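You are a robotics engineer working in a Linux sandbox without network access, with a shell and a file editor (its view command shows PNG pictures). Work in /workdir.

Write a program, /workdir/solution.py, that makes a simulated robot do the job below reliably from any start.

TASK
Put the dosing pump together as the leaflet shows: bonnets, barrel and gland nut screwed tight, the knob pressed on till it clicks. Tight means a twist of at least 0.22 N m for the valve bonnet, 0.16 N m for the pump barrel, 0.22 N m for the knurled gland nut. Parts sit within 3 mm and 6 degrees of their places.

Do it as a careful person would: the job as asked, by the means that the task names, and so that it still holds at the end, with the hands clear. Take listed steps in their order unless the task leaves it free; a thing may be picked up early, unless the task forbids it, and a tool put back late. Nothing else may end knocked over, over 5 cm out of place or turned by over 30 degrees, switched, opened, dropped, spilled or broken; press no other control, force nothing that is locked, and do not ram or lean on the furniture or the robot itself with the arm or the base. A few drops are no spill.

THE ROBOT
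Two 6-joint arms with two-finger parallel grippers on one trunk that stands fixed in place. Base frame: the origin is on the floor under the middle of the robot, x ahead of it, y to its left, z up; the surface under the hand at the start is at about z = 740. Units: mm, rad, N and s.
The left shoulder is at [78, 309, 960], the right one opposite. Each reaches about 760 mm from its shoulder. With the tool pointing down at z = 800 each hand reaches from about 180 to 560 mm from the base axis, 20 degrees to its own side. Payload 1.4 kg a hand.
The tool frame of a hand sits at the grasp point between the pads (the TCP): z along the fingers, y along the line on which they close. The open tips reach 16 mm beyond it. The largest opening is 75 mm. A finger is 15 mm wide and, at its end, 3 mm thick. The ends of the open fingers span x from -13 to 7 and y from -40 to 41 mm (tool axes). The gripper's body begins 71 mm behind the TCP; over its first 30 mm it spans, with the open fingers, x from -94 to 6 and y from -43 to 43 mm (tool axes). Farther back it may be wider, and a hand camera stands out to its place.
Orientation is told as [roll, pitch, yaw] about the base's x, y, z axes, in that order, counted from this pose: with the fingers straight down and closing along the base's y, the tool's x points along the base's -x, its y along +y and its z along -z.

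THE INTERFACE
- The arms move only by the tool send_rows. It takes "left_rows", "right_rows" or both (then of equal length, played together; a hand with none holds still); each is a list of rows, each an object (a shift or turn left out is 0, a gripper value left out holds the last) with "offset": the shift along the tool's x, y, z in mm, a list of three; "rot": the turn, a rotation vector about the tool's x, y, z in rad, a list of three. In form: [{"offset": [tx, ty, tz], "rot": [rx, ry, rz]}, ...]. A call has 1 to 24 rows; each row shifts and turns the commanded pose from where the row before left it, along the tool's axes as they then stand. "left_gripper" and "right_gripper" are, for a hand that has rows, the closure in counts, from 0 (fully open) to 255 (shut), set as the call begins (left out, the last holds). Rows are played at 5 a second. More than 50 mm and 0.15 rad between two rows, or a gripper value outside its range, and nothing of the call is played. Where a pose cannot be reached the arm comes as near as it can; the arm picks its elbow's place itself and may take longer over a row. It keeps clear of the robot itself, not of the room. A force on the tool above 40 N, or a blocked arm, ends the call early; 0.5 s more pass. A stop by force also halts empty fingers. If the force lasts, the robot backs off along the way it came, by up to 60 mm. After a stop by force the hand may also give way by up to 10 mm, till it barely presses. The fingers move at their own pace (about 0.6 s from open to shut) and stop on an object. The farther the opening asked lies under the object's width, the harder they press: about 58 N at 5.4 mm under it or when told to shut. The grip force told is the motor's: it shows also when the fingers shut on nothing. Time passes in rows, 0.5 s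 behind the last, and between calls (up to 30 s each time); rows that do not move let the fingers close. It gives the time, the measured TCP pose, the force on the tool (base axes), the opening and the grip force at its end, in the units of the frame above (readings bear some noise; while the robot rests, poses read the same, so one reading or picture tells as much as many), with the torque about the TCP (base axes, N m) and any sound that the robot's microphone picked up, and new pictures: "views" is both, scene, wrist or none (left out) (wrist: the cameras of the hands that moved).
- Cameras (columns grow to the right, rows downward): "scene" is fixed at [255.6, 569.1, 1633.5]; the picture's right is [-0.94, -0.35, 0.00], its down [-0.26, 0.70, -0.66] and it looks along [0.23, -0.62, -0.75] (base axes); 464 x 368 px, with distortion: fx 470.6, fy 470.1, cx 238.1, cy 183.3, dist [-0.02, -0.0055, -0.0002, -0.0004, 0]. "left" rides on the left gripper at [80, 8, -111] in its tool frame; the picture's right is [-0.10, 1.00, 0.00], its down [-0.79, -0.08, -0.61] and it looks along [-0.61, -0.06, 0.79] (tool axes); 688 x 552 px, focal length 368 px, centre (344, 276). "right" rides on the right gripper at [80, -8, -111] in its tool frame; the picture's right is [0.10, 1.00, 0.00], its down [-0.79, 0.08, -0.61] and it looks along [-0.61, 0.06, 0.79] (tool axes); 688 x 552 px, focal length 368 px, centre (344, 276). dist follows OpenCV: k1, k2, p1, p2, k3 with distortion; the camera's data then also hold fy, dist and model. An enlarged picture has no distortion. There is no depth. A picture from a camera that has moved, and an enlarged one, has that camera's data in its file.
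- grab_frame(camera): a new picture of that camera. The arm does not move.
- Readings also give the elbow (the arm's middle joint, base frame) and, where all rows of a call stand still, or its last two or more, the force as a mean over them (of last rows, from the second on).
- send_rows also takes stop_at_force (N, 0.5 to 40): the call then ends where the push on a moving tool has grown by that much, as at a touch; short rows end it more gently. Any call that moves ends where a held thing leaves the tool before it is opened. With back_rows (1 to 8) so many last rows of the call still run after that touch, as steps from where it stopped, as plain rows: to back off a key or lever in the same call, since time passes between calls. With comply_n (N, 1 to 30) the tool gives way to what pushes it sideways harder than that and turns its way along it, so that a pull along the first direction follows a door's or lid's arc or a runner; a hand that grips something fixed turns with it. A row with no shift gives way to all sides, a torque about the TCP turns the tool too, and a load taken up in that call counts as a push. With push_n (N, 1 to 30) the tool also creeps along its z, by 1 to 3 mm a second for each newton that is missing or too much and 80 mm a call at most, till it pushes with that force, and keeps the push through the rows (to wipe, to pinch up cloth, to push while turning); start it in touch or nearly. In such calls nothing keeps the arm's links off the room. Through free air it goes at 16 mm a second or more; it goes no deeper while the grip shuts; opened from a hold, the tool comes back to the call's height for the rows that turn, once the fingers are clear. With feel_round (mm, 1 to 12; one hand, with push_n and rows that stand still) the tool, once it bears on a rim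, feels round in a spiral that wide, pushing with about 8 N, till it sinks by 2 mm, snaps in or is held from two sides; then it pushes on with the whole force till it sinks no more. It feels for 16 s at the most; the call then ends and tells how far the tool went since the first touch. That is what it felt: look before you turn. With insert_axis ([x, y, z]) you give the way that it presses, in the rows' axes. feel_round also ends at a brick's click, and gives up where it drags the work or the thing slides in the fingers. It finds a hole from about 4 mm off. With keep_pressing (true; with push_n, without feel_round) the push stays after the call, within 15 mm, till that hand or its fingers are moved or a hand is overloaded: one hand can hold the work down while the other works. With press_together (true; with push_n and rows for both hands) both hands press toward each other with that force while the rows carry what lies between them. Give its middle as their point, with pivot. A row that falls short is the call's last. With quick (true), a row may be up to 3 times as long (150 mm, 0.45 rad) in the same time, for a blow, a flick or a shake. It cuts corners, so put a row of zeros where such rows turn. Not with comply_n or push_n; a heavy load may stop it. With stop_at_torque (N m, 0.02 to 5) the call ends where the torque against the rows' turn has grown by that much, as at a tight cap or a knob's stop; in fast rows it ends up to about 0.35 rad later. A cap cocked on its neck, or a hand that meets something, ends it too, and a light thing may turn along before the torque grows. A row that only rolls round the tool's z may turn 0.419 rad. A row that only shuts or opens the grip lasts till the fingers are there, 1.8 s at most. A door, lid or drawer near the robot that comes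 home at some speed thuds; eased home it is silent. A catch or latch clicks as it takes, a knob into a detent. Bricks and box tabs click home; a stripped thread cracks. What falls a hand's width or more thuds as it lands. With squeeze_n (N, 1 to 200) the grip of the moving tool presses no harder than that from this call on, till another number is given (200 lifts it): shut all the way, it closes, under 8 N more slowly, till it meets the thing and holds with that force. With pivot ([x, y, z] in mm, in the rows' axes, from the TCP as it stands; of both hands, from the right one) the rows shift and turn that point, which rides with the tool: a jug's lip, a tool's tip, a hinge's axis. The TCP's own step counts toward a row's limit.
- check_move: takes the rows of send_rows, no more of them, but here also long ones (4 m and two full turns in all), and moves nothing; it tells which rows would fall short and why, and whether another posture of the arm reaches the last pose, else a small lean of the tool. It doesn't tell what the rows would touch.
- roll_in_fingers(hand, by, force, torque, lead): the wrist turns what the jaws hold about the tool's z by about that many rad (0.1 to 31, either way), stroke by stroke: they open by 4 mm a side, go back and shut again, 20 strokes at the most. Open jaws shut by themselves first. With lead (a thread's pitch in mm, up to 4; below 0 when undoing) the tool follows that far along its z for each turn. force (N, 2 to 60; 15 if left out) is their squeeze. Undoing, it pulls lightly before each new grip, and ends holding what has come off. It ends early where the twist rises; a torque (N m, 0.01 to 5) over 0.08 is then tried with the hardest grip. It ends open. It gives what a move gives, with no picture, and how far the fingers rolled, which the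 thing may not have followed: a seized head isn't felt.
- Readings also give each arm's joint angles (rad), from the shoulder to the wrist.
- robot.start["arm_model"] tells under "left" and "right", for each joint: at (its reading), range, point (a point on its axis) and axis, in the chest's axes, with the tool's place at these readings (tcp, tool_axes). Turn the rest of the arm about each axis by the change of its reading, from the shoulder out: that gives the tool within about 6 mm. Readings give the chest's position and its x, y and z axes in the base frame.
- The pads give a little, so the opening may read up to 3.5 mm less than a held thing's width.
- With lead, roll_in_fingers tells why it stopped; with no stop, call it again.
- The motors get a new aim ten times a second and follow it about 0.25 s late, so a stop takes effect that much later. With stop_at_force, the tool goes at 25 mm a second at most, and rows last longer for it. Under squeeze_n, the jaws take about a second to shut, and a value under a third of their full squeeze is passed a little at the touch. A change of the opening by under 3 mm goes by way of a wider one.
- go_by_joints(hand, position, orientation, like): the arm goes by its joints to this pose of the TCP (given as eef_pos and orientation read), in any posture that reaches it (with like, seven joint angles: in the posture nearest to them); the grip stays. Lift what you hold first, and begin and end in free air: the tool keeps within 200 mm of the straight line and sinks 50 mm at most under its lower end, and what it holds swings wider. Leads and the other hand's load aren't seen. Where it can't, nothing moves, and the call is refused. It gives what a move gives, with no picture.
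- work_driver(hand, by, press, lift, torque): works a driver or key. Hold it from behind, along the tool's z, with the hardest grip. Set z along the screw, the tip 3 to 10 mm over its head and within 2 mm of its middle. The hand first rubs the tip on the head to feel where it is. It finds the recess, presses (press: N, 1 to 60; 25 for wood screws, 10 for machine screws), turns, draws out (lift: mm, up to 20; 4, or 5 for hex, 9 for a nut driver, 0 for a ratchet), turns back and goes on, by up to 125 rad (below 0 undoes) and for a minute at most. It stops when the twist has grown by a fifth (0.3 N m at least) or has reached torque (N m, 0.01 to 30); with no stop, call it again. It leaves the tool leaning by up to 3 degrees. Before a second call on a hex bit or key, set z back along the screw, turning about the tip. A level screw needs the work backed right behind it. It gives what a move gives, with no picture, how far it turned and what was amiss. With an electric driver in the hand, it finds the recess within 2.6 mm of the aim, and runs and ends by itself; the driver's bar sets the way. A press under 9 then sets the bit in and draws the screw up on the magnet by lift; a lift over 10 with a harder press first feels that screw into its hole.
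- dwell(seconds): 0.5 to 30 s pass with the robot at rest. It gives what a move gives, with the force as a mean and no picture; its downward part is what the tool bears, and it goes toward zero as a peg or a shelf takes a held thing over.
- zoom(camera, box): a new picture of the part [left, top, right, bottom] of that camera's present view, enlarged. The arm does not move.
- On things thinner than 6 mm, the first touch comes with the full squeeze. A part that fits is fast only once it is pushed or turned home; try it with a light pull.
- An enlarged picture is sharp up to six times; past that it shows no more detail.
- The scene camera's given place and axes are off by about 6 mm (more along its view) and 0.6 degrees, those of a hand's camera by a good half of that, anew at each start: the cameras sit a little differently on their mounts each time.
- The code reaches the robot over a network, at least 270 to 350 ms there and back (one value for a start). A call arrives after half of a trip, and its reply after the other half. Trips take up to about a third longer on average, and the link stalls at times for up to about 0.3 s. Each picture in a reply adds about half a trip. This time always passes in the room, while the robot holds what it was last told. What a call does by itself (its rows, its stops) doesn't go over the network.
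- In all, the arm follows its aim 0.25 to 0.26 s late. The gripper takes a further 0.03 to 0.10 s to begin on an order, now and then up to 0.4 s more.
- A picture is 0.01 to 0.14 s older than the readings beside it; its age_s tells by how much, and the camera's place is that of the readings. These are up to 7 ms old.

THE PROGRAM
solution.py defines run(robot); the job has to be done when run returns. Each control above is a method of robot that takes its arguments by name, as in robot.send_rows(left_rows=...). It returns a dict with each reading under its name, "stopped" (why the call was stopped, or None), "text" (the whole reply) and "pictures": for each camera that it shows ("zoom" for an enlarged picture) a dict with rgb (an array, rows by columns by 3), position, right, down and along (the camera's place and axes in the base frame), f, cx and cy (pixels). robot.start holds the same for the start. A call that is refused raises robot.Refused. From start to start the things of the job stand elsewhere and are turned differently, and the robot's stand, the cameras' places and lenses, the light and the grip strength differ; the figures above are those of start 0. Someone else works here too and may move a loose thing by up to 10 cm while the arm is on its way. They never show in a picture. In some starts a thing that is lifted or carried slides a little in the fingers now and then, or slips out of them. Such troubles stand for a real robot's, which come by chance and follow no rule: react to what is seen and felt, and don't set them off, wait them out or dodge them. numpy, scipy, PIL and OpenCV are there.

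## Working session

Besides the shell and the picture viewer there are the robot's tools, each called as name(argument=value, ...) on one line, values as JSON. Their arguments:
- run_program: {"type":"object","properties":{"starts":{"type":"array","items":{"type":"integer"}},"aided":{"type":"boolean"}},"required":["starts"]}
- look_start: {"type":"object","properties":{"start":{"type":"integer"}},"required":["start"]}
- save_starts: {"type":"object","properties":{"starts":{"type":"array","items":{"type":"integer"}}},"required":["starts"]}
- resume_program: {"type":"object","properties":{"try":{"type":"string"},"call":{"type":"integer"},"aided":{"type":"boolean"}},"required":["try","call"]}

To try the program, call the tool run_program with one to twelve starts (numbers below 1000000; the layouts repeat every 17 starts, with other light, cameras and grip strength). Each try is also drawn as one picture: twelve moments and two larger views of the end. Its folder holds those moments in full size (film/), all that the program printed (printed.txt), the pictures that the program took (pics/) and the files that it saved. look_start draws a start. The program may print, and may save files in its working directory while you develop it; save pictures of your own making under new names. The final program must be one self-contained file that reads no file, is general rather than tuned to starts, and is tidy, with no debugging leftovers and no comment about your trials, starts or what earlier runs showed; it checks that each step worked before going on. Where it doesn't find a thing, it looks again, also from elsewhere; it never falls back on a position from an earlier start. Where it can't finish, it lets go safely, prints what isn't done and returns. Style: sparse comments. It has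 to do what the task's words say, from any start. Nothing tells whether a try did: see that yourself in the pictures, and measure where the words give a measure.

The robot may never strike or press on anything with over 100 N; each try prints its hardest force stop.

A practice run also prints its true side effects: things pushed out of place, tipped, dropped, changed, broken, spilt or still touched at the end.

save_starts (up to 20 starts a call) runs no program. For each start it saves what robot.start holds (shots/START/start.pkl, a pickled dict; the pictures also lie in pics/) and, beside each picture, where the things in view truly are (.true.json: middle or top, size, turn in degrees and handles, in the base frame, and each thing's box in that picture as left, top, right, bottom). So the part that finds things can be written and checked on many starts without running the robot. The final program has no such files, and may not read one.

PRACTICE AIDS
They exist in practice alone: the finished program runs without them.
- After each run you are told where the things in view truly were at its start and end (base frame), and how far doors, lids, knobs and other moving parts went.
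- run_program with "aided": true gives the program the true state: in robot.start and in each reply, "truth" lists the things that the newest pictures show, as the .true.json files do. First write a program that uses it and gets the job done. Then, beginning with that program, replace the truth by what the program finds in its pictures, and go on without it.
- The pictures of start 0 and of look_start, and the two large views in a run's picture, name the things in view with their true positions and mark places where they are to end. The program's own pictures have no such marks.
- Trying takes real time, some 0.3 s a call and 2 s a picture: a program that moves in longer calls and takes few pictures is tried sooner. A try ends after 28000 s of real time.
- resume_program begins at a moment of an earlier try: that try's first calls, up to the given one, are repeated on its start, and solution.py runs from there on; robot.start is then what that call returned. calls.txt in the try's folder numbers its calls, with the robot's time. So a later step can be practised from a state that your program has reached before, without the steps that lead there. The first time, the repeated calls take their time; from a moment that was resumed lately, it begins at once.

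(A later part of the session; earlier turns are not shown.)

```bash
cd /workdir && cat src/vision.py src/coil.py
```

```text
def sample(image, uv):
    flat = np.float32(uv).reshape(-1, 2)
    flat = np.resize(flat, (-(-len(flat) // 1024), 1024, 2))
    out = cv2.remap(image, flat, None, cv2.INTER_LINEAR, borderMode=cv2.BORDER_REPLICATE)
    return out.reshape(-1, *image.shape[2:])[:uv.size // 2].reshape(uv.shape[:-1] + image.shape[2:])


def ramp(x, low, high):
    return np.clip((x - low) / (high - low), 0, 1)


def thin(points, count):
    return points[np.linspace(0, len(points) - 1, min(count, len(points))).astype(int)]


def facing(middle, axis):
    """Axes of a round part with its x turned to the camera, and the step of the angle it is seen from."""
    toward = -unit(middle)
    cos = (toward * axis).sum(-1)
    x = unit(toward - cos[..., None] * axis + 1e-9)
    axes = np.stack([x, np.cross(axis, x), axis + 0 * x], -1)
    return axes, np.round(np.degrees(np.arccos(np.clip(cos, -1, 1))) / 3).astype(int)


Sight = namedtuple("Sight", "shape middle axis covariance score")


class View:
    """A picture from a hand camera; all places are in the camera's own frame."""

    def __init__(self, rgb, f, centre, free, table):
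        self.rgb, self.f, self.centre, self.table = rgb, f, centre, np.float32(table)
        self.free, self.smaller = np.pad(free[2:-2, 2:-2], 2), {}

    @property
    @lru_cache(6)
    def smooth(self):
        return cv2.GaussianBlur(np.float32(self.rgb), (0, 0), 0.7)

    def pixel(self, P):
        return P[..., :2] / np.maximum(P[..., 2:], 1) * self.f + self.centre

    def ray(self, uv):
        d = (uv - self.centre) / self.f
        return np.concatenate([d, np.ones_like(d[..., :1])], -1)

    def shows(self, uv):
        h, w = self.free.shape
        i = np.clip(uv + .5, 0, [w - 1, h - 1]).astype(int)
        return self.free[i[..., 1], i[..., 0]] > 0

    def hide(self, shape, middle, axis):
        """Leave out what a part covers."""
        x, a = unit(np.cross(axis, middle)), np.arange(24)[:, None] * np.pi / 12
        circle = np.cos(a) * x + np.sin(a) * np.cross(axis, x)
        rims = [middle + (z - shape.height / 2) * axis + (r + 1.5) * circle for r, z in shape.profile[:, :2]]
        for pair in zip(rims, rims[1:] + rims):
            self.cover(np.vstack(pair))

    def cover(self, corners):
        if corners[:, 2].min() > 10:
            cv2.fillConvexPoly(self.free, cv2.convexHull(np.int32(self.pixel(corners))), 0)
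            self.smaller = {}

    def reduced(self, distance, density):
        """The picture scaled down to about so many pixels per mm at that distance."""
        k = int(max(1, round(self.f / distance / density)))
        if k > 1 and k not in self.smaller:
            h, w = (n // k for n in self.free.shape)
            rgb = cv2.resize(np.float32(self.rgb[:h * k, :w * k]), (w, h), interpolation=cv2.INTER_AREA)
            free = self.free[k // 2:h * k:k, k // 2:w * k:k]
            self.smaller[k] = View(rgb, self.f / k, (self.centre + .5) / k - .5, free, self.table)
        return self.smaller.get(k, self)

    @property
    @lru_cache(6)
    def maps(self):
        """Edge strength in eight directions, and how much each pixel is of each colour class."""
        gx, gy = (cv2.Sobel(self.smooth, -1, k, 1 - k, scale=1 / 8) for k in (1, 0))
        light = (self.smooth.mean(2) + 30) ** 2
        xx, xy, yy = ((a * b).sum(2) / light for a, b in ((gx, gx), (gx, gy), (gy, gy)))
        power = [np.sqrt(np.maximum(xx * np.cos(a) ** 2 + xy * np.sin(2 * a) + yy * np.sin(a) ** 2, 0))
                 for a in np.float32(np.arange(8) * np.pi / 8)]
        lines = [np.maximum(power[k] - 1.5 * power[k - 4], 0) for k in range(8)]
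        lines = np.array([cv2.GaussianBlur(cv2.dilate(g / (g + .04), np.ones((3, 3))), (0, 0), 1) for g in lines])
        r, g, b = np.moveaxis(self.smooth / self.table * np.float32([.58, .78, 1]), 2, 0)
        blue, top = (b - r) / (b + r + .15), np.maximum(np.maximum(r, g), b)
        grey = ramp(blue, .15, .08) * ramp(blue, -.22, -.12)
        warm, green = ramp(blue, -.15, -.3), (g - b) / np.maximum(r - b, .05)
        rough = np.sqrt(xx + yy)
        metal = .8 * ramp(blue, .17, .08) * ramp(top, .3, .5)
        xx, xy, yy = (cv2.GaussianBlur(square, (0, 0), 2) for square in (xx, xy, yy))
        tangled = ramp(np.sqrt(np.maximum((xx + yy) / 2 - np.hypot((xx - yy) / 2, xy), 0)), .02, .08)
        return {"lines": lines - .7 * lines.mean(0), "white": grey * ramp(top, .6, 1), "grey": grey * ramp(top, .3, .5),
                "black": ramp(top, .36, .2), "red": warm * ramp(green, .45, .3), "yellow": warm * ramp(green, .45, .6),
                "table": ramp(blue, .1, .17) * ramp(top, .25, .4) * ramp(rough, .12, .05),
                "sparkle": .55 * np.maximum(cv2.GaussianBlur(ramp(rough, .05, .25), (0, 0), .8), metal) + .45 * tangled}

    def scores(self, shape, middles, axis, count, coarse=False):
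        """How well the edges, the colour and the colour just outside match with the part's middle at each place."""
        axes, steps = facing(middles, axis)
        steps = steps // 2 * 2
        out = np.zeros((len(middles), 3))
        lines, paint = self.maps["lines"], self.maps[shape.paint]
        for step in np.unique(steps):
            pick = steps == step
            E, face, halo = shape.aspect(step)
            turn = np.float32(axes[pick].transpose(1, 0, 2))
            middle = np.float32(middles[pick].T[..., None])

            def pixels(P):
                X, Y, Z = turn @ np.float32(P - [0, 0, shape.height / 2]).T + middle
                k = np.float32(self.f) / np.maximum(Z, 1)
                return X * k + np.float32(self.centre[0]), Y * k + np.float32(self.centre[1])

            def cells(u, v):
                h, w = self.free.shape
                i = np.clip(v + .5, 0, h - 1).astype(np.int32) * w + np.clip(u + .5, 0, w - 1).astype(np.int32)
                return i, self.free.ravel()[i]

            E = thin(E[E[:, 6] >= .5 * coarse], count)
            (u, v), (u1, v1) = pixels(E[:, :3]), pixels(E[:, :3] + E[:, 3:6])
            way = (np.arctan2(v1 - v, u1 - u) * (8 / np.pi) + 12.5).astype(np.int32) & 7
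            i, seen = cells(u, v)
            weight = np.float32(E[:, 6])
            total = np.maximum(seen @ weight, .8 * weight.sum())
            out[pick, 0] = lines.ravel()[way * self.free.size + i] * seen @ weight / total
            for k, P in ((1, thin(face, count // 2)), (2, thin(halo, count // 3))):
                i, seen = cells(*pixels(P))
                out[pick, k] = (paint.ravel()[i] * seen).sum(1) / np.maximum(seen.sum(1), .7 * len(P))
        return out

    def painted(self, sight, clear):
        """How much of the part's face has the part's colour, where nothing hides it."""
        shape, (axes, step) = sight.shape, facing(sight.middle, sight.axis)
        P = (shape.aspect(int(step))[1] - [0, 0, shape.height / 2]) @ axes.T
        uv = self.pixel(P + sight.middle)
        seen = self.shows(uv) & clear(P)
        return (sample(self.maps[shape.paint], uv) @ seen + 1) / (seen.sum() + 2)

    def nearest_edges(self, uv, normal, reach):
        steps = np.arange(-reach - 1, reach + 1.1, .5)
        line = uv[:, None] + steps[:, None] * normal[:, None]
        along = (normal[:, ::-1] * [1, -1])[:, None]
        colour = sum(sample(self.smooth, line + k * along) for k in (-1.2, 0, 1.2)) / 3
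        slope = norm(colour[:, 2:] - colour[:, :-2], axis=-1)
        a, b, c, steps = slope[:, :-2], slope[:, 1:-1], slope[:, 2:], steps[2:-2]
        strength = b / (b + .06 * (colour[:, 2:-2].mean(-1) + 30)) * ((b >= a) & (b > c))
        best = np.arange(len(uv)), (strength * np.exp(-.5 * (steps / (.6 * reach)) ** 2)).argmax(1)
        a, b, c = a[best], b[best], c[best]
        return steps[best[1]] + np.clip(.25 * (a - c) / np.minimum(a - 2 * b + c, -1e-9), -.5, .5), strength[best]

    def pull(self, P, D, weight, about, reach, clear=True):
        """Normal equations for the shift and the turn about a point that lay these edge points on the picture's."""
        uv = self.pixel(P)
        normal = unit(self.pixel(P + .01 * D) - uv + 1e-12)[:, ::-1] * [1, -1]
        seen = self.shows(uv) * weight * clear
        miss, strength = self.nearest_edges(uv, normal, reach)
        G = self.f / P[:, 2:] * np.c_[normal, -(normal * P[:, :2]).sum(1) / P[:, 2]]
        score = (seen * strength * np.exp(-.5 * miss ** 2)).sum() / max(seen.sum(), .25 * weight.sum())
        return np.c_[G, np.cross(P - about, G)], miss, seen * strength, score

    def refine(self, shape, middle, axis, slack, tilt=0.05, depth=0.05, clear=None):
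        """Fit a part within `slack` mm of the place given; `clear` tells which points about its middle aren't hidden."""
        start = np.r_[middle, axis]
        ray, distance = unit(middle), norm(middle)
        prior = np.zeros((6, 6))
        prior[:3, :3] = np.eye(3) / 30 ** 2 + np.outer(ray, ray) / (depth * distance) ** 2
        prior[3:, 3:] = np.eye(3) / tilt ** 2
        first, step = max(2.5, slack * self.f / distance), None
        for reach in np.r_[np.geomspace(first, 2, 3 + int(first > 5)), 2, 2]:
            before, (axes, step) = step, facing(middle, axis)
            E = shape.aspect(int(step))[0]
            P = (E[:, :3] - [0, 0, shape.height / 2]) @ axes.T
            if step != before:
                seen = True if clear is None else clear(P)
            J, miss, weight, score = self.pull(P + middle, E[:, 3:6] @ axes.T, E[:, 6], middle, reach, seen)
            J[:, 3:] = np.cross(J[:, 3:], axis)
            x, H = robust_step(J, miss, weight, reach, prior, np.r_[middle, axis] - start)
            middle, axis = middle + x[:3], unit(axis + x[3:])
        ray, distance = unit(middle), norm(middle)
        floor = np.diag([.12 ** 2] * 3 + [.006 ** 2] * 3) * 1.0
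        floor[:3, :3] += np.outer(ray, ray) * distance ** 2 * (.005 ** 2 + (.2 * distance / self.f / shape.radius) ** 2)
        return Sight(shape, middle, axis, np.linalg.inv(H) + floor, score)

    def polish(self, sight, clear):
        """Fit a part again from a little off in every way, as long as that helps."""
        best = self.refine(*sight[:3], 1, .15, clear=clear)
        for _ in range(3):
            shape, middle, axis, _, score = best
            side, swing = unit(np.cross(middle, axis)), 2.5 / shape.size
            shifts, turns = [.04 * middle, 2.5 * axis, 2.5 * side], [.2 * np.cross(side, axis), swing * side]
            starts = [(middle + k * shift, axis) for shift in shifts for k in (1, -1)]
            starts += [(middle, unit(axis + k * turn)) for turn in turns for k in (1, -1)]
            best = max([best] + [self.refine(shape, *start, 1.2, .15, clear=clear) for start in starts], key=lambda s: s.score)
            if best.score < score + .02:
                break
        return best


def robust_step(J, miss, weight, reach, prior, drift):
    x = np.zeros(J.shape[1])
    for _ in range(3):
        w = weight / (1 + ((miss - J @ x) / (.3 * reach)) ** 2) * min(1, 40 / max(weight.sum(), 1)) / .35 ** 2
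        H = J.T @ (J * w[:, None]) + prior
        x = np.linalg.solve(H, J.T @ (w * miss) - prior @ drift)
    return x, H


def peaks(places, values, spacing, count, least):
    values, out = values.copy(), []
    while len(out) < count and len(values) and values.max() > least:
        out.append(values.argmax())
        values[norm(places - places[out[-1]], axis=1) < spacing] = -np.inf
    return out


def merit(shape, scores):
    edges, paint, halo = np.moveaxis(scores, -1, 0)
    if shape.paint == "sparkle":
        return .3 * edges + paint - halo
    return edges + .3 * paint - (0 if shape.paint == "grey" else .3 * halo)


def candidates(view, shape, up, drop, axis, count, region):
    """Likely places, within a region, for the middle of a part that lies `drop` below the camera."""
    h, w = view.free.shape
    uv = np.stack(np.meshgrid(np.arange(3, w - 3, 2), np.arange(3, h - 3, 2)), -1).reshape(-1, 2)
    width = int(shape.size * view.f / drop) * 2 + 1
    likely = cv2.blur(view.maps[shape.paint], (width, width)) > (.04 if shape.kind == "piston" else .12)
    uv = uv[(likely & (view.free > 0))[uv[:, 1], uv[:, 0]]]
    rays = view.ray(uv)
    middles = rays * (drop / np.maximum(-rays @ up, 1e-3))[:, None]
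    middles = middles[region(middles)]
    if len(middles) > 1500:
        rough = merit(shape, view.scores(shape, middles, axis, 20, coarse=True))
        middles = middles[np.argsort(-rough)[:1500]]
    rough = merit(shape, view.scores(shape, middles, axis, 90))
    return [(rough[i], middles[i]) for i in peaks(middles, rough, shape.radius, count, .2)]


# Sections of a finger: tool z, near and far tool x, thickness.
FINGER = np.array([(15, 6, -6, 3), (0, 7, -18, 4.6), (-20, 7, -34, 8), (-36, 7, -46, 14.5), (-52, 8, -60, 24),
                   (-70, 8, -70, 24)])


def finger_edges(width):
    near, far = np.array([5.8, 0, 14.9]), np.array([-5.85, 0, 14.9])
    lines = [(near + [0, 2.9, 0], [7, 4.55, 0], 20), (near, near + [0, 2.9, 0], 4), (near, far, 12),
             (far, [-25.6, 0, -10], 30)]
    E = np.vstack([np.c_[np.linspace(a, b, n + 4)[2:-2] + [0, width / 2, 0], np.tile(unit(np.subtract(b, a)), (n, 1))]
                   for a, b, n in lines])
    E = np.vstack([E, E * [1, -1, 1, 1, -1, 1]])
    return E[:, :3], E[:, 3:]


def mask_fingers(view, tool, width, margin):
    """Mark the gripper in the view; `tool` is the tool's pose in the camera's frame."""
    hulls = [[(x, y, z) for x in (8, -60) for y in (-70, 70) for z in (-62, -75)]]
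    for side in (1, -1):
        for pair in zip(FINGER, FINGER[1:]):
            hulls.append([(x, side * (width / 2 + y), z) for z, *xs, thick in pair for x in xs for y in (0, thick)])
    mask = np.zeros_like(view.free)
    for hull in hulls:
        cv2.fillConvexPoly(mask, cv2.convexHull(np.int32(view.pixel(apply(tool, hull)))), 1)
    mask[int(max(0, view.pixel(apply(tool, [8, 0, -62]))[1])):] = 1
    grow = int(margin * view.f / 140) * 2 + 1
    return 1 - cv2.dilate(mask, np.ones((grow, grow)))


def fit_fingers(view, tool, width):
    """The tool's pose in the camera's frame, as the open fingers show it; and how well they matched."""
    P, D = finger_edges(width)
    small = view.reduced(140, 1.5)
    grid = np.arange(-9, 9.1, .6)
    shifts = np.stack(np.meshgrid(grid, grid, np.arange(-12, 13, 3.)), -1).reshape(-1, 1, 3)
    Q, way = apply(tool, P), small.pixel(apply(tool, P + D)) - small.pixel(apply(tool, P))
    way = np.round(np.arctan2(way[:, 1], way[:, 0]) * 8 / np.pi + 4).astype(int) % 8
    i = np.clip(small.pixel(Q + shifts) + .5, 0, np.array(small.free.shape[::-1]) - 1).astype(int)
    x = np.r_[shifts[small.maps["lines"][way, i[..., 1], i[..., 0]].mean(1).argmax(), 0], 0, 0, 0]
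    prior = np.diag(1 / np.r_[3, 3, 5, [.006] * 3] ** 2)
    for reach in (8, 5, 3, 2, 2):
        T = pose(rot(x[3:]), x[:3]) @ tool
        J, miss, weight, score = view.pull(apply(T, P), D @ T[:3, :3].T, np.ones(len(P)), x[:3], reach)
        x = x + robust_step(J, miss, weight, reach, prior, x)[0]
    return pose(rot(x[3:]), x[:3]) @ tool, score


COIL_TURNS = np.linspace(0, 6, 1200)
COIL_RISE = np.interp(COIL_TURNS, [0, 1, 5, 6], [-7.15, -5.45, 5.45, 7.15])
DENSITY, HALF = 4, 48


def wire_bands(image):
    bands = cv2.GaussianBlur(image, (0, 0), .9) - cv2.GaussianBlur(image, (0, 0), 3)
    return bands / np.sqrt(cv2.GaussianBlur(bands ** 2, (0, 0), 5) + .04 ** 2)


def draw_coil(axis, phase, distance, scale):
    """The spring's wire as it shows straight ahead, light along its middle and dark at its sides."""
    x = unit(np.cross([1e-3, 1e-4, 1], axis))
    a = (2 * np.pi * COIL_TURNS + phase)[:, None]
    P = 6.15 * (np.cos(a) * x + np.sin(a) * np.cross(axis, x)) + COIL_RISE[:, None] * axis
    uv = P[:, :2] / (1 + P[:, 2:] / distance)
    across, t = unit(np.gradient(uv, axis=0) + 1e-9)[:, ::-1] * [1, -1], np.linspace(-1, 1, 11)
    order = np.argsort(-P[:, 2])
    i = np.int32(np.clip((uv[order, None] + .95 * t[:, None] * across[order, None]) * DENSITY * scale + HALF + .5, 0, 2 * HALF))
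    image = np.full((2 * HALF + 1,) * 2, .3, np.float32)
    image[i[..., 1], i[..., 0]] = 1 - t ** 2
    return wire_bands(image * .6)


def fit_coil(view, middle, axes, slack, clear=None):
    """Match the spring's wire near a place, starting from each of these axes."""
    distance, ray = norm(middle), unit(middle)
    R = rot(unit(np.cross(UP, ray) + 1e-12) * np.arccos(ray[2]))
    n = HALF + int(slack * DENSITY) + 2
    grid = np.stack(np.meshgrid(*[np.arange(-n, n + 1) / DENSITY] * 2), -1) @ R[:, :2].T + middle
    view = view.reduced(middle[2], 1.3 * DENSITY)
    uv = view.pixel(grid)
    seen = np.float32(view.shows(uv) if clear is None else view.shows(uv) & clear(grid))
    patch = wire_bands(sample(np.sqrt(np.float32(view.rgb[..., 0]) / 255), uv)) * cv2.erode(seen, np.ones((5, 5)))

    def match(axis, phase, scale, low, high):
        drawn = draw_coil(axis, phase, distance, scale)
        window = (slice(low[1], high[1] + 2 * HALF + 1), slice(low[0], high[0] + 2 * HALF + 1))
        shown = np.maximum(cv2.matchTemplate(seen[window], drawn ** 2, cv2.TM_CCORR) / (drawn ** 2).sum(), .6)
        fit = cv2.matchTemplate(patch[window], drawn, cv2.TM_CCORR) / (drawn ** 2).sum() / np.sqrt(shown)
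        return fit.max(), low + cv2.minMaxLoc(fit)[3]

    last = np.full(2, 2 * (n - HALF))
    starts = [(*match(axis, phase, 1, last * 0, last), axis, phase, 1)
              for axis in np.reshape(axes, (-1, 3)) @ R for phase in np.arange(8) * np.pi / 4]
    fits = []
    for best in sorted(starts, key=lambda s: -s[0])[:4]:
        for step in (.16, .08, .08, .04, .04, .02):
            for change in np.vstack([np.eye(5), -np.eye(5)]) * step:
                _, at, axis, phase, scale = best
                trial = unit(axis + change[:3]), phase + 4 * change[3], scale + .3 * change[4]
                best = max(best, (*match(*trial, np.maximum(at - 3, 0), np.minimum(at + 3, last)), *trial), key=lambda s: s[0])
        fits.append(best)
    score, at, axis, _, scale = max(fits, key=lambda s: s[0])
    middle = (middle + R[:, :2] @ (at - last / 2) / DENSITY) / scale
    covariance = block_diag(np.eye(3) * .35 ** 2 + np.outer(ray, ray) * (.03 * distance) ** 2, np.eye(3) * .06 ** 2)
    return Sight(SHAPES["spring"], middle, R @ axis, covariance, score)
```

```bash
cd /workdir && cat src/world.py
```

```text
class Rig:
    """An arm's true geometry: the chain of its readings, and the errors that the hand camera reveals."""
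    # Joint offsets, sag under the hand's weight, gear play, shift of the shoulder, tilt of the camera.
    MEAN = np.r_[np.zeros(6), rad([0, 1, 2.5, 6.5, 9, 0]), rad([-.15, -.1, 0, 0, -.05, -.05]), np.zeros(3), rad([0, -.3, 0])]
    SPREAD = np.r_[rad([1.5, 1.5, 1.5, 2.5, 2.5, 2.5]), rad([.01, 1.5, 1.5, 2.5, 4, .01]), rad([.12] * 6), [8, 8, 6], rad([.3] * 3)]
    WOBBLE, STRAINED = np.r_[[.4] * 3, rad([.12] * 3)], np.r_[[1.5] * 3, rad([.4] * 3)]

    def __init__(self, world, start, hand):
        self.world, self.slot = world, world.add(self.MEAN, self.SPREAD)
        self.chain = Chain(start["arm_model"][hand], np.array(start["chest position"]))
        self.told_mount = inv(read_pose(start, hand)) @ camera_pose(start["pictures"][hand])
        self.finger_mount = self.told_mount
        self.last = None

    @property
    def errors(self):
        return self.world.x[self.slot]

    @property
    def mount(self):
        tilt = pose(rot(self.errors[21:]), [0, 0, 0])
        return tilt @ self.finger_mount

    def levers(self, q, place=(-44, 0, -110)):
        """The joints' torques (N m) for each newton that hangs on a place of the hand, by default its own middle."""
        T, points, axes = self.chain.fk(q, True)
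        return (np.cross(apply(T, place)[..., None, :] - points, -UP) * axes).sum(-1) / 1000

    def bend(self, q, sense):
        """What the joints' true angles exceed their readings by."""
        return self.errors[:6] + self.errors[6:12] * self.levers(q) + self.errors[12:18] * sense

    def touch_up(self, q):
        """The leftover error seen in the newest picture, which holds only near its posture."""
        if self.last is None:
            return np.zeros(6)
        return np.multiply.outer(np.exp(-((q - self.last.q) ** 2).sum(-1) / .4 ** 2), self.last.wobble)

    def tool(self, q, sense=0):
        return twisted(shifted(self.chain.fk(q + self.bend(q, sense)), self.errors[18:21]), self.touch_up(q))

    def joints(self, T, sense=0):
        """The readings at which the tool truly has this pose, and the stretch of the elbow."""
        T = shifted(T, -self.errors[18:21])
        q = self.chain.ik(T)[0] - self.errors[:6]
        true, stretch = self.chain.ik(twisted(T, -self.touch_up(q)))
        return true - self.bend(true - self.bend(q, 0), sense), stretch

    def linear(self, q, sense):
        """The tool's pose, and its shift and turn for each error term."""
        T, points, axes = self.chain.fk(q + self.bend(q, sense), True)
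        turn = np.c_[np.cross(axes, T[:3, 3] - points), axes]
        twists = np.vstack([turn, turn * self.levers(q)[:, None], turn * sense[:, None], np.eye(6)[:3],
                            np.c_[np.zeros((3, 3)), T[:3, :3].T]])
        return shifted(T, self.errors[18:21]), twists


class Thing:
    def __init__(self, world, shape, middle, axis, floor, spread):
        """`floor` is the height of what it stands on, if that is known."""
        self.world, self.shape, self.kind, self.axis, self.floor = world, shape, shape.kind, axis, floor
        self.rest = None if floor is None else floor + shape.height / 2
        self.slot = world.add(middle, np.full(3, spread))
        self.size, self.evidence, self.loose = shape.size, 0, shape.kind not in ("port", "boss", "rod")

    @property
    def middle(self):
        return self.world.x[self.slot]

    @property
    def bottom(self):
        return self.middle - self.axis * self.shape.height / 2

    @property
    def top(self):
        return self.middle[2] + self.shape.height / 2

    def distance(self, P):
        d = P - self.bottom
        z = d @ self.axis
        return self.shape.distance(np.sqrt(np.maximum((d * d).sum(-1) - z * z, 0)), z)


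class Box:
    def __init__(self, T, half):
        self.T, self.half, self.middle, self.size = T, np.array(half, float), T[:3, 3], norm(half)
        self.top = self.middle[2] + half[2]

    def distance(self, P):
        d = np.abs((P - self.middle) @ self.T[:3, :3]) - self.half
        return norm(np.maximum(d, 0), axis=-1) + np.minimum(d.max(-1), 0)


class Look:
    def __init__(self, rig, q, sense, view):
        self.rig, self.q, self.sense, self.view = rig, q, sense, view
        self.sights, self.shows_load, self.wobble, self.spread = [], False, np.zeros(6), Rig.WOBBLE

    @property
    def camera(self):
        return twisted(self.rig.linear(self.q, self.sense)[0], self.wobble) @ self.rig.mount

    def shows(self, thing):
        return any(thing is seen for seen, _ in self.sights)

    def tilt(self, thing):
        return np.arccos(min(1, abs(self.camera[2, :3] @ dict(self.sights)[thing].axis)))


class World:
    """Least squares over the arms' errors and the places of the things, from all pictures so far."""
    OPEN = 16

    def __init__(self):
        self.x, self.H, self.b = np.zeros(0), np.zeros((0, 0)), np.zeros(0)
        self.covariance, self.looks, self.standing = np.zeros((0, 0)), [], []

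    def add(self, mean, spread):
        n, weight = len(self.x), 1 / np.square(spread)
        self.x, self.b = np.r_[self.x, mean], np.r_[self.b, weight * mean]
        self.H, self.covariance = block_diag(self.H, np.diag(weight)), block_diag(self.covariance, np.diag(1 / weight))
        return slice(n, len(self.x))

    def thing(self, shape, middle, axis=UP, floor=None, spread=100):
        thing = Thing(self, shape, middle, axis, floor, spread)
        if floor is not None:
            self.standing.append(thing)
        return thing

    def residuals(self, look, sights):
        T, twists = look.rig.linear(look.q, look.sense)
        C = T @ look.rig.mount
        R, misses, motions = C[:3, :3].T, [], []
        J = np.zeros((6 * len(sights), len(self.x)))
        for k, (thing, sight) in enumerate(sights):
            misses += [sight.middle - R @ (thing.middle - C[:3, 3]), (sight.axis - R @ thing.axis) * (thing.axis[2] == 1)]
            motions.append(np.block([[-R, R @ skew(thing.middle - T[:3, 3])], [0 * R, R @ skew(thing.axis) * (thing.axis[2] == 1)]]))
            J[6 * k:6 * k + 3, thing.slot] = R
        A = np.vstack(motions)
        J[:, look.rig.slot] = A @ twists.T
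        return np.concatenate(misses), J, A * look.spread

    def mismatch(self, look, thing, sight):
        r, J, A = self.residuals(look, [(thing, sight)])
        return r @ np.linalg.solve(J @ self.covariance @ J.T + A @ A.T + sight.covariance, r)

    def doubt(self, look, thing):
        """How far the thing may be from where this picture should show it, across the line of sight."""
        _, J, A = self.residuals(look, [(thing, Sight(None, thing.middle, thing.axis, None, 0))])
        across = skew(unit(apply(inv(look.camera), thing.middle)))
        return np.sqrt(np.linalg.eigvalsh(across @ (J @ self.covariance @ J.T + A @ A.T)[:3, :3] @ across.T)[-1])

    def normal(self, look, trust):
        r, J, A = self.residuals(look, look.sights)
        scale = np.ones(len(look.sights))
        for _ in range(1 if trust else 3):
            W = np.linalg.inv(block_diag(*[s.covariance * k for (_, s), k in zip(look.sights, scale)]) + A @ A.T)
            wobble = A.T @ W @ r
            left = (r - A @ wobble).reshape(-1, 6)
            scale = [1 + e @ np.linalg.solve(s.covariance, e) / 10 for e, (_, s) in zip(left, look.sights)]
        look.wobble = wobble * look.spread
        H = J.T @ W @ J
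        return H, J.T @ W @ r + H @ self.x

    def see(self, look, thing, sight):
        look.sights.append((thing, sight))
        if thing.axis is not UP:
            axis, ray = np.array([sight.axis, unit(sight.middle)]) @ look.camera[:3, :3].T
            miss = axis * np.sign(axis @ thing.axis) - thing.axis
            thing.axis = unit(thing.axis + miss - .6 * ray * (ray @ miss))
        if look not in self.looks:
            self.looks.append(look)

    def solve(self, rounds=3):
        while len(self.looks) > self.OPEN:
            H, b = self.normal(self.looks.pop(0), False)
            self.H, self.b = self.H + H, self.b + b
        for k in range(rounds):
            H, b = self.H.copy(), self.b.copy()
            for thing in self.standing:
                z = thing.slot.stop - 1
                weight = 1 / (.3 ** 2 + (self.x[z] - thing.rest) ** 2 * (k > 0) / 3)
                H[z, z] += weight
                b[z] += weight * thing.rest
            for look in self.looks:
                more = self.normal(look, k == 0)
                H, b = H + more[0], b + more[1]
            self.covariance = np.linalg.inv(H)
            self.x = self.covariance @ b
        for look in self.looks:
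            self.normal(look, False)
            if look.spread is not Rig.STRAINED:
                look.rig.last = look
```

```bash
cd /workdir && cat src/scene.py
```

```text
COUNT = {"nut": 1, "barrel": 1, "bush": 1, "ring": 1, "knob": 1, "piston": 1, "boss": 1, "bonnet": 2, "seat": 2,
         "poppet": 2, "port": 2, "spring": 2}
DECK, SPACING = 779.75, 78.0


def quality(view, sight):
    edges, paint, halo = view.scores(sight.shape, sight.middle[None], sight.axis, 200)[0]
    return sight.score + .3 * edges + .3 * paint - (0 if sight.shape.paint == "grey" else .3 * halo)


class Scene(World):
    def __init__(self):
        super().__init__()
        self.things, self.boxes, self.screws = [], [], []
        self.mat = self.leaflet = self.tray = None

    def of(self, kind):
        return [thing for thing in self.things if thing.kind == kind]

    def loose(self, kind):
        return [thing for thing in self.of(kind) if thing.loose]

    def forget(self, thing):
        self.things.remove(thing)

    def unhidden(self, look, thing, lower=0):
        """A test of which points about the thing's middle, in the camera's axes, have nothing before them."""
        C, middle = look.camera, thing.middle
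        start = max(1, -lower)
        way, tests = unit(C[:3, 3] - middle), []
        for solid in self.things + self.boxes:
            along = (solid.middle - middle) @ way
            if solid is not thing and norm(solid.middle - middle - max(along, 0) * way) < solid.size + thing.size:
                reach = solid.size + thing.size
                tests.append((solid, np.arange(max(start, along - reach), along + reach, 1 + solid.size / 40)[:, None]))

        def clear(P):
            P = (P @ C[:3, :3].T + middle)[..., None, :]
            rays = unit(C[:3, 3] - P)
            return np.all([solid.distance(P + steps * rays).min(-1, initial=1) > .2 for solid, steps in tests], 0)
        return clear

    def locate(self, look, thing, slack):
        """Look for a thing round the place where the picture should show it."""
        C, shape = look.camera, thing.shape
        middle, axis, clear = apply(inv(C), thing.middle), thing.axis @ C[:3, :3], self.unhidden(look, thing)
        if middle[2] < 40 or not look.view.shows(look.view.pixel(middle + shape.radius * ROSE)).any():
            return None
        if thing.kind == "spring":
            if look.view.f / middle[2] < 2:
                return None
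            return fit_coil(look.view, middle, axis, slack, lambda P: clear(P - middle))
        if slack > 2:
            coarse = look.view.reduced(middle[2], 1)
            grid = np.linspace(-slack, slack, int(min(slack, 25)) * 2 + 1)
            places = middle + np.stack(np.meshgrid(grid, grid, 0), -1).reshape(-1, 3)
            middle = places[merit(shape, coarse.scores(shape, places, axis, 90)).argmax()]
        view = look.view.reduced(middle[2], 2)
        sight = view.refine(shape, middle, axis, 2, clear=clear)
        if shape.paint == "grey" or view.painted(sight, clear) > .2:
            if thing.axis is not UP:
                return look.view.reduced(middle[2], 3).polish(sight, clear)
            return look.view.reduced(middle[2], 5).refine(shape, sight.middle, axis, .4, clear=clear)

    def discover(self, look, view, shape, floor, axes, count, trust, reach=np.inf):
        """Sights of parts that rest on a floor with one of these axes; `trust` is how much size and tilt may be off."""
        C, guesses = look.camera, []
        up, view = C[2, :3], view.reduced(C[2, 3] - floor - shape.height / 2, 1.2)

        def region(P):
            near, P = norm(P, axis=-1) < reach, apply(C, P)
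            borne = np.any([box.distance(P * [1, 1, 0] + (floor - 25) * UP) < 8 for box in self.boxes], 0)
            return near & self.in_workspace(P) & (floor == floor_of(shape.kind) or borne)

        for axis in axes:
            drop, axis = C[2, 3] - floor - shape.rest(np.arccos(axis[2])), axis @ C[:3, :3]
            guesses += [(value, middle, axis, drop) for value, middle in candidates(view, shape, up, drop, axis, count, region)]
        for _, middle, axis, drop in sorted(guesses, key=lambda guess: -guess[0])[:count + len(axes) // 3]:
            sight = view.refine(shape, middle, axis, 3, tilt=trust / 2 if len(axes) == 1 else .15, depth=trust / 2)
            off = np.hypot(-sight.middle @ up / drop - 1, norm(sight.axis - axis) / 2 * (len(axes) == 1)) / trust
            yield sight._replace(score=quality(view, sight) - .04 * off ** 2)

    def recognise(self, look, thing):
        """The best fit of a part near its place, among all the ways in which it can stand, lie or lean."""
        C, shape, guesses = look.camera, thing.shape, []
        middle, clear = apply(inv(C), thing.middle), self.unhidden(look, thing)
        coarse, fine = (look.view.reduced(middle[2], density) for density in (1.2, 3))
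        grid = np.linspace(-17, 17, 28)
        places = middle + np.stack(np.meshgrid(grid, grid, 0), -1).reshape(-1, 3)
        for axis in np.array([UP] + shape.fallen(.8)) @ C[:3, :3]:
            values = merit(shape, coarse.scores(shape, places, axis, 60))
            guesses.append((-values.max(), places[values.argmax()], axis))
        guesses[1:] = sorted(guesses[1:], key=lambda guess: guess[0])

        def value(sight):
            return quality(coarse, sight) + .06 * (C[2, :3] @ sight.axis > .97)

        sights = sorted([coarse.refine(shape, at, axis, 3, .15) for _, at, axis in guesses[:12]], key=value)[-4:]
        best = max([fine.polish(sight, lambda P: clear(P + sight.middle - middle)) for sight in sights], key=value)
        return value(best), best

    def settle(self, look, sight):
        """Add a part in whatever pose it has, resting on what is under it."""
        C, shape = look.camera, sight.shape
        middle, axis = apply(C, sight.middle), C[:3, :3] @ sight.axis
        if shape.kind in ("spring", "ring") and axis[2] < 0:
            axis = -axis
        axis = UP if axis[2] > (.93 if shape.kind == "spring" else .97) else axis
        places = middle + np.arange(-25, 25, .5)[:, None] * unit(middle - C[:3, 3])
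        points = places[:, None] + part_points(shape, np.zeros(3), axis)
        gaps = np.min([points[..., 2] - TABLE] + [solid.distance(points) for solid in self.boxes + self.things], 0).min(1)
        middle = places[(np.abs(gaps) + .15 * norm(places - middle, axis=1)).argmin()]
        floors = [z for z in (TABLE, TABLE + 3, TABLE + 8, TABLE + 18, DECK) if abs(z + shape.height / 2 - middle[2]) < 1.5]
        floor = floors[0] if abs(axis[2]) > .97 and floors else None
        thing = self.thing(shape, middle, axis, floor, 4 if floor is None and shape.kind != "spring" else 1.5)
        self.things.append(thing)
        self.see(look, thing, sight)
        self.solve()
        return thing

    def in_workspace(self, P, margin=40):
        inside = (P[..., 0] > 155) & (P[..., 0] < 900) & (np.abs(P[..., 1]) < 900)
        if self.mat is not None and P.size:
            inside &= sample(self.mat, Plan.cell(P)) < margin
        if self.leaflet is None:
            return inside
        x, y, _ = np.moveaxis(apply(inv(self.leaflet), P), -1, 0)
        return inside & ((x < -10) | (np.abs(y) > 215))

    def match(self, look, sights):
        """The largest set of pairs of a known thing and a sight that one error of the camera explains."""
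        pairs = [(thing, sight) for sight in sights for thing in self.of(sight.shape.kind)]
        if not pairs:
            return []
        r, J, A = self.residuals(look, pairs)
        S = J @ self.covariance @ J.T + A @ A.T + 2 * block_diag(*[sight.covariance for _, sight in pairs])

        def cost(chosen):
            i = (6 * np.array(chosen)[:, None] + np.arange(6)).ravel()
            return r[i] @ np.linalg.solve(S[np.ix_(i, i)], r[i])

        best, most = [], 0
        for first in range(len(pairs)):
            chosen = [first]
            while True:
                free = [k for k, (thing, sight) in enumerate(pairs)
                        if all(thing is not pairs[j][0] and sight is not pairs[j][1] for j in chosen)]
                least, k = min([(cost(chosen + [k]), k) for k in free], default=(np.inf, 0))
                if least > cost(chosen) + 25:
                    break
                chosen.append(k)
            value = 30 * len(chosen) - cost(chosen) + .3 * cost([first])
            if value > most:
                best, most = chosen, value
        return [pairs[k] for k in best]

    def sights_in(self, look, trust):
        found = [sight for kind in COUNT if kind != "spring"
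                 for sight in self.discover(look, look.view, SHAPES[kind], floor_of(kind), [UP], COUNT[kind] + 2, trust)]
        sights = []
        for sight in sorted(found, key=lambda s: -s.score - .15 * (s.shape.kind == "piston")):
            if sight.score > .82 and all(norm(np.cross(unit(sight.middle), s.middle)) > .8 * s.shape.radius for s in sights):
                sights.append(sight)
        return sights

    def take_in(self, look, sights):
        """Match what a wide picture shows with the things known so far; the rest is new."""
        pairs = self.match(look, sights)
        for sight in sights:
            if all(sight is not other for _, other in pairs):
                self.things.append(self.thing(sight.shape, apply(look.camera, sight.middle), UP, floor_of(sight.shape.kind)))
                pairs.append((self.things[-1], sight))
        for thing, sight in pairs:
            self.see(look, thing, sight)
            thing.evidence += sight.score - .8
        self.solve()

    def make_sense(self, looks):
        """Find the things twice: the first round also corrects the cameras' places, the second relies on them."""
        for trust in (.08, .03):
            todo = [(look, self.sights_in(look, trust)) for look in looks]
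            for look in looks:
                look.sights = []
            self.things, self.looks = [], []
            self.solve(1)
            while todo:
                k = np.argmax([100 * len(self.match(look, sights)) + len(sights) for look, sights in todo])
                self.take_in(*todo.pop(k))
            self.find_furniture(looks)
        self.choose()
        for look in looks:
            look.sights = [(thing, sight) for thing, sight in look.sights if thing in self.things]
        self.looks = [look for look in looks if look.sights]
        for look in looks:
            self.track(look)
        self.find_furniture(looks)

    def choose(self):
        """Keep the best of each kind, and the three ports that lie in a row."""
        found, self.things = self.things, []
        bosses, ports = ([thing for thing in found if thing.kind == kind] for kind in ("boss", "port"))
        rows = [(b.middle[:2], p.middle[:2]) for b in bosses for p in ports]
        rows += [((p.middle[:2] + q.middle[:2]) / 2, p.middle[:2]) for p in ports for q in ports]
        rows = [(b, p, 2 * b - p) for b, p in rows if abs(norm(p - b) - SPACING) < 5]
        if rows:
            row = max(rows, key=lambda row: sum(t.evidence for t in bosses + ports for p in row if norm(t.middle[:2] - p) < 7))
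            for kind, p in zip(("boss", "port", "port"), row):
                self.things.append(self.thing(SHAPES[kind], np.r_[p, DECK + SHAPES[kind].height / 2], UP, DECK, 3))
        for thing in sorted(found, key=lambda t: -t.evidence):
            apart = all(norm((thing.middle - t.middle)[:2]) > .8 * (thing.shape.radius + t.shape.radius) for t in self.things)
            if thing.floor == TABLE and apart and len(self.of(thing.kind)) < COUNT[thing.kind] and self.in_workspace(thing.middle):
                self.things.append(thing)

    def track(self, look):
        """Correct the places of the camera and of the known things by a picture."""
        for thing in sorted(self.things, key=lambda t: -t.size):
            slack = np.clip(3 * self.doubt(look, thing), 5 if thing.loose and thing.kind != "spring" else 1.5, 25)
            sight = None if look.shows(thing) else self.locate(look, thing, slack)
            if sight is None:
                continue
            off = norm(np.cross(unit(sight.middle), apply(inv(look.camera), thing.middle)))
            fallen = thing.axis is not UP and thing.kind != "spring"
            spare = sight.score - LEAST.get(thing.kind, .5) + .04 + .08 * fallen - .2 * ramp(off, 1, 7)
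            log("      track", thing.kind, sight.score, round(self.mismatch(look, thing, sight)), sight.middle - apply(inv(look.camera), thing.middle))
            if spare > .1 and thing.loose and not look.sights and self.mismatch(look, thing, sight) > 30 and look.spread is Rig.WOBBLE:
                look.spread = 3 * Rig.WOBBLE
            if spare > 0 and self.mismatch(look, thing, sight) < 60:
                self.see(look, thing, sight)
        self.solve()

    def in_plain_view(self, look, thing):
        P = apply(inv(look.camera), part_points(thing.shape, thing.middle, thing.axis))
        middle = apply(inv(look.camera), thing.middle)
        return 60 < middle[2] < 400 and np.mean(look.view.shows(look.view.pixel(P)) & self.unhidden(look, thing)(P - middle)) > .9

    def strays(self, look, shape, anyhow):
        """Places where a part may be though none is known, the best first: upright on the table, or anyhow on anything."""
        C, found = look.camera, []
        view = View(look.view.rgb, look.view.f, look.view.centre, look.view.free, look.view.table)
        for thing, sight in look.sights:
            view.hide(thing.shape, sight.middle, sight.axis)
        for floor in (DECK + 22, DECK, TABLE + 20, TABLE) if anyhow else (TABLE,):
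            for box in self.boxes if floor == TABLE and shape.paint in ("grey", "black") else ():
                view.cover(apply(inv(C) @ box.T, np.r_[CORNERS + UP, CORNERS * 1. - UP * (box.middle[2] > TABLE)] * box.half))
            doubt = (floor > TABLE) * (.15 if shape.paint in ("grey", "black") else .03)
            for axes in [[UP]] + [shape.fallen()] * anyhow:
                found += [(doubt - s.score, apply(C, s.middle)) for s in self.discover(look, view, shape, floor, axes, 3, .04, 480)]
        places = []
        for cost, place in sorted(found, key=lambda option: option[0]):
            ray = unit(place - C[:3, 3])
            if cost < -.72 and self.vacant(look, place, shape) and all(norm(np.cross(ray, p - place)) > .8 * shape.size for p in places):
                places.append(place)
        return places

    def vacant(self, look, place, shape):
        """Whether no known part is what a picture shows at a place."""
        ray = unit(place - look.camera[:3, 3])
        return all(norm(np.cross(ray, t.middle - place)) > .8 * t.shape.radius for t in self.things if t.loose or t.shape is shape)

    def find_furniture(self, looks):
        """The leaflet, the pump's body and the tray beside it, as obstacles."""
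        plan, along = Plan(looks), np.linspace(-195, 195, 27)
        self.leaflet = plan.fit([("white", [(x, y) for x in (4, 14) for y in along]),
                                 ("table", [(x, y) for x in (-4, -14) for y in along]),
                                 ("table", [(0, y) for y in (-240, -220, 220, 240)] * 2)])
        self.mat, self.boxes, self.screws = plan.mat(), [], []
        if self.leaflet is not None:
            self.boxes.append(Box(self.leaflet @ pose(rot(rad([0, 27, 0])), [103, 0, 115]), [40, 210, 152]))
        if self.pump is not None:
            tops = CORNERS * [88, 50, 0]
            trays = [self.pump @ pose(np.eye(3), corner * [270, 19.5, 0]) for corner in CORNERS]
            self.tray = max(trays, key=lambda T: plan.read("black", apply(T, np.r_[tops, .9 * tops, 1.1 * tops])).mean())
            self.boxes += [Box(self.tray, [107, 65, 3]), Box(self.tray, [88, 50, 18]), Box(self.pump, [130, 46, 8]),
                           Box(self.pump, [104, 30, DECK - TABLE])]
            self.screws = np.r_[apply(self.tray, CORNERS * [98, 57, 0] + 6 * UP), apply(self.pump, CORNERS * [123, 38, 0] + 11 * UP)]

    @property
    def pump(self):
        if len(self.of("port")) == 2 and len(self.of("boss")) == 1:
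            a, b = (port.middle for port in self.of("port"))
            return pose(rot(np.arctan2(*(a - b)[1::-1]) * UP), np.r_[(a + b)[:2] / 2, TABLE])

    def nooks(self):
        """Places that the pump's body and the tray hide from the robot."""
        rims = apply(self.pump, CORNERS * [50, 40, 0] + 16 * UP), apply(self.tray, CORNERS * [50, 62, 0] + 12 * UP)
        return [place for rim in rims for place in rim if place[0] > rim[:, 0].mean()]

    def glints(self, looks):
        """Places where a spring may be, the likeliest first."""
        places, values = [], []
        for look in looks:
            C, view = look.camera, look.view
            up, drop = C[2, :3], C[2, 3] - TABLE - 12
            for value, middle in candidates(view, SHAPES["spring"], up, drop, up, 14, lambda P: self.in_workspace(apply(C, P))):
                p = apply(C, middle)
                ray = p + np.arange(-10, 150, 3.)[:, None] * unit(C[:3, 3] - p)
                if all(thing.distance(ray).min() > 3 for thing in self.things) and all(norm(ray - s, axis=1).min() > 7 for s in self.screws):
                    places.append(p)
                    values.append(value * (1 if self.in_workspace(p, 3) and p[0] < 750 else .4))
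        places, values = np.reshape(places, (-1, 3)), np.array(values)
        near = norm(places[:, None] - places, axis=-1) < 12
        support = (near @ values ** 2) ** .5
        return [places[near[i]].mean(0) for i in peaks(places, support, 14, 12, 0)]


class Plan:
    """The table from above, in colour classes, as the pictures show it."""
    CORNER, CELL = np.array([60., -960]), 1.5

    def __init__(self, looks):
        cells = np.stack(np.meshgrid(np.arange(680), np.arange(1280), indexing="ij"), -1)
        P = np.float32(np.concatenate([self.CORNER + cells * self.CELL, np.full((680, 1280, 1), TABLE + 1.5)], -1))
        sums, count = dict.fromkeys(("white", "black", "table"), 0), 1e-3
        for look in looks:
            T = np.float32(inv(look.camera))
            Q = P @ T[:3, :3].T + T[:3, 3]
            uv = look.view.pixel(Q)
            weight = look.view.shows(uv) * (Q[..., 2] > 0) * (300 / norm(Q, axis=-1)) ** 4
            count = count + weight
            for name in sums:
                sums[name] = sums[name] + weight * cv2.remap(look.view.maps[name], np.float32(uv), None, cv2.INTER_LINEAR)
        self.maps = {name: np.float32((total + 3e-4) / count) for name, total in sums.items()}

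    @classmethod
    def cell(cls, P):
        return ((P[..., :2] - cls.CORNER) / cls.CELL)[..., ::-1]

    def read(self, name, P):
        return sample(self.maps[name], self.cell(P))

    def mat(self):
        """How far each place is outside the mat that the parts stand on."""
        points = cv2.findNonZero(cv2.erode(np.uint8(self.maps["table"] > .7), np.ones((21, 21))))
        if points is not None:
            off = cv2.fillConvexPoly(np.ones_like(self.maps["table"], np.uint8), cv2.convexHull(points), 0)
            return (cv2.distanceTransform(off, cv2.DIST_L2, 3) - cv2.distanceTransform(1 - off, cv2.DIST_L2, 3)) * self.CELL

    def fit(self, pattern):
        """The pose on the table at which each group of points shows its colour class, if there is one."""
        best, spans, counts = np.array([650., 0, 0]), np.array([300, 600, 1.3]), (41, 61, 27)
        for blur in (5, 2, 1, .5):
            grid = best + np.stack(np.meshgrid(*[np.linspace(-s, s, n) for s, n in zip(spans, counts)]), -1).reshape(-1, 3)
            at, turned, score = np.complex64(grid[:, 0] + 1j * grid[:, 1]), np.complex64(np.exp(1j * grid[:, 2])), 0
            for name, points in pattern:
                image = cv2.GaussianBlur(self.maps[name], (0, 0), blur)
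                for x, y in points:
                    p = (at + turned * complex(x, y) - complex(*self.CORNER)) / self.CELL
                    score = score + sample(image, np.stack([p.imag, p.real], -1))
            best, spans, counts = grid[score.argmax()], 3 * spans / np.subtract(counts, 1), (13, 13, 13)
        if score.max() > .6 * sum(len(points) for _, points in pattern):
            return pose(rot(best[2] * UP), np.r_[best[:2], TABLE])


def level(v):
    return np.r_[v[:2], 0]


def floor_of(kind):
    return DECK if kind in ("port", "boss") else TABLE


ROSE = np.array([[0, 0, 0], [1, 0, 0], [0, 1, 0], [-1, 0, 0], [0, -1, 0]])
CORNERS = np.array([[1, 1, 0], [1, -1, 0], [-1, -1, 0], [-1, 1, 0]])
LEAST = {"spring": .36, "bonnet": .43, "boss": .47, "rod": .45}
```

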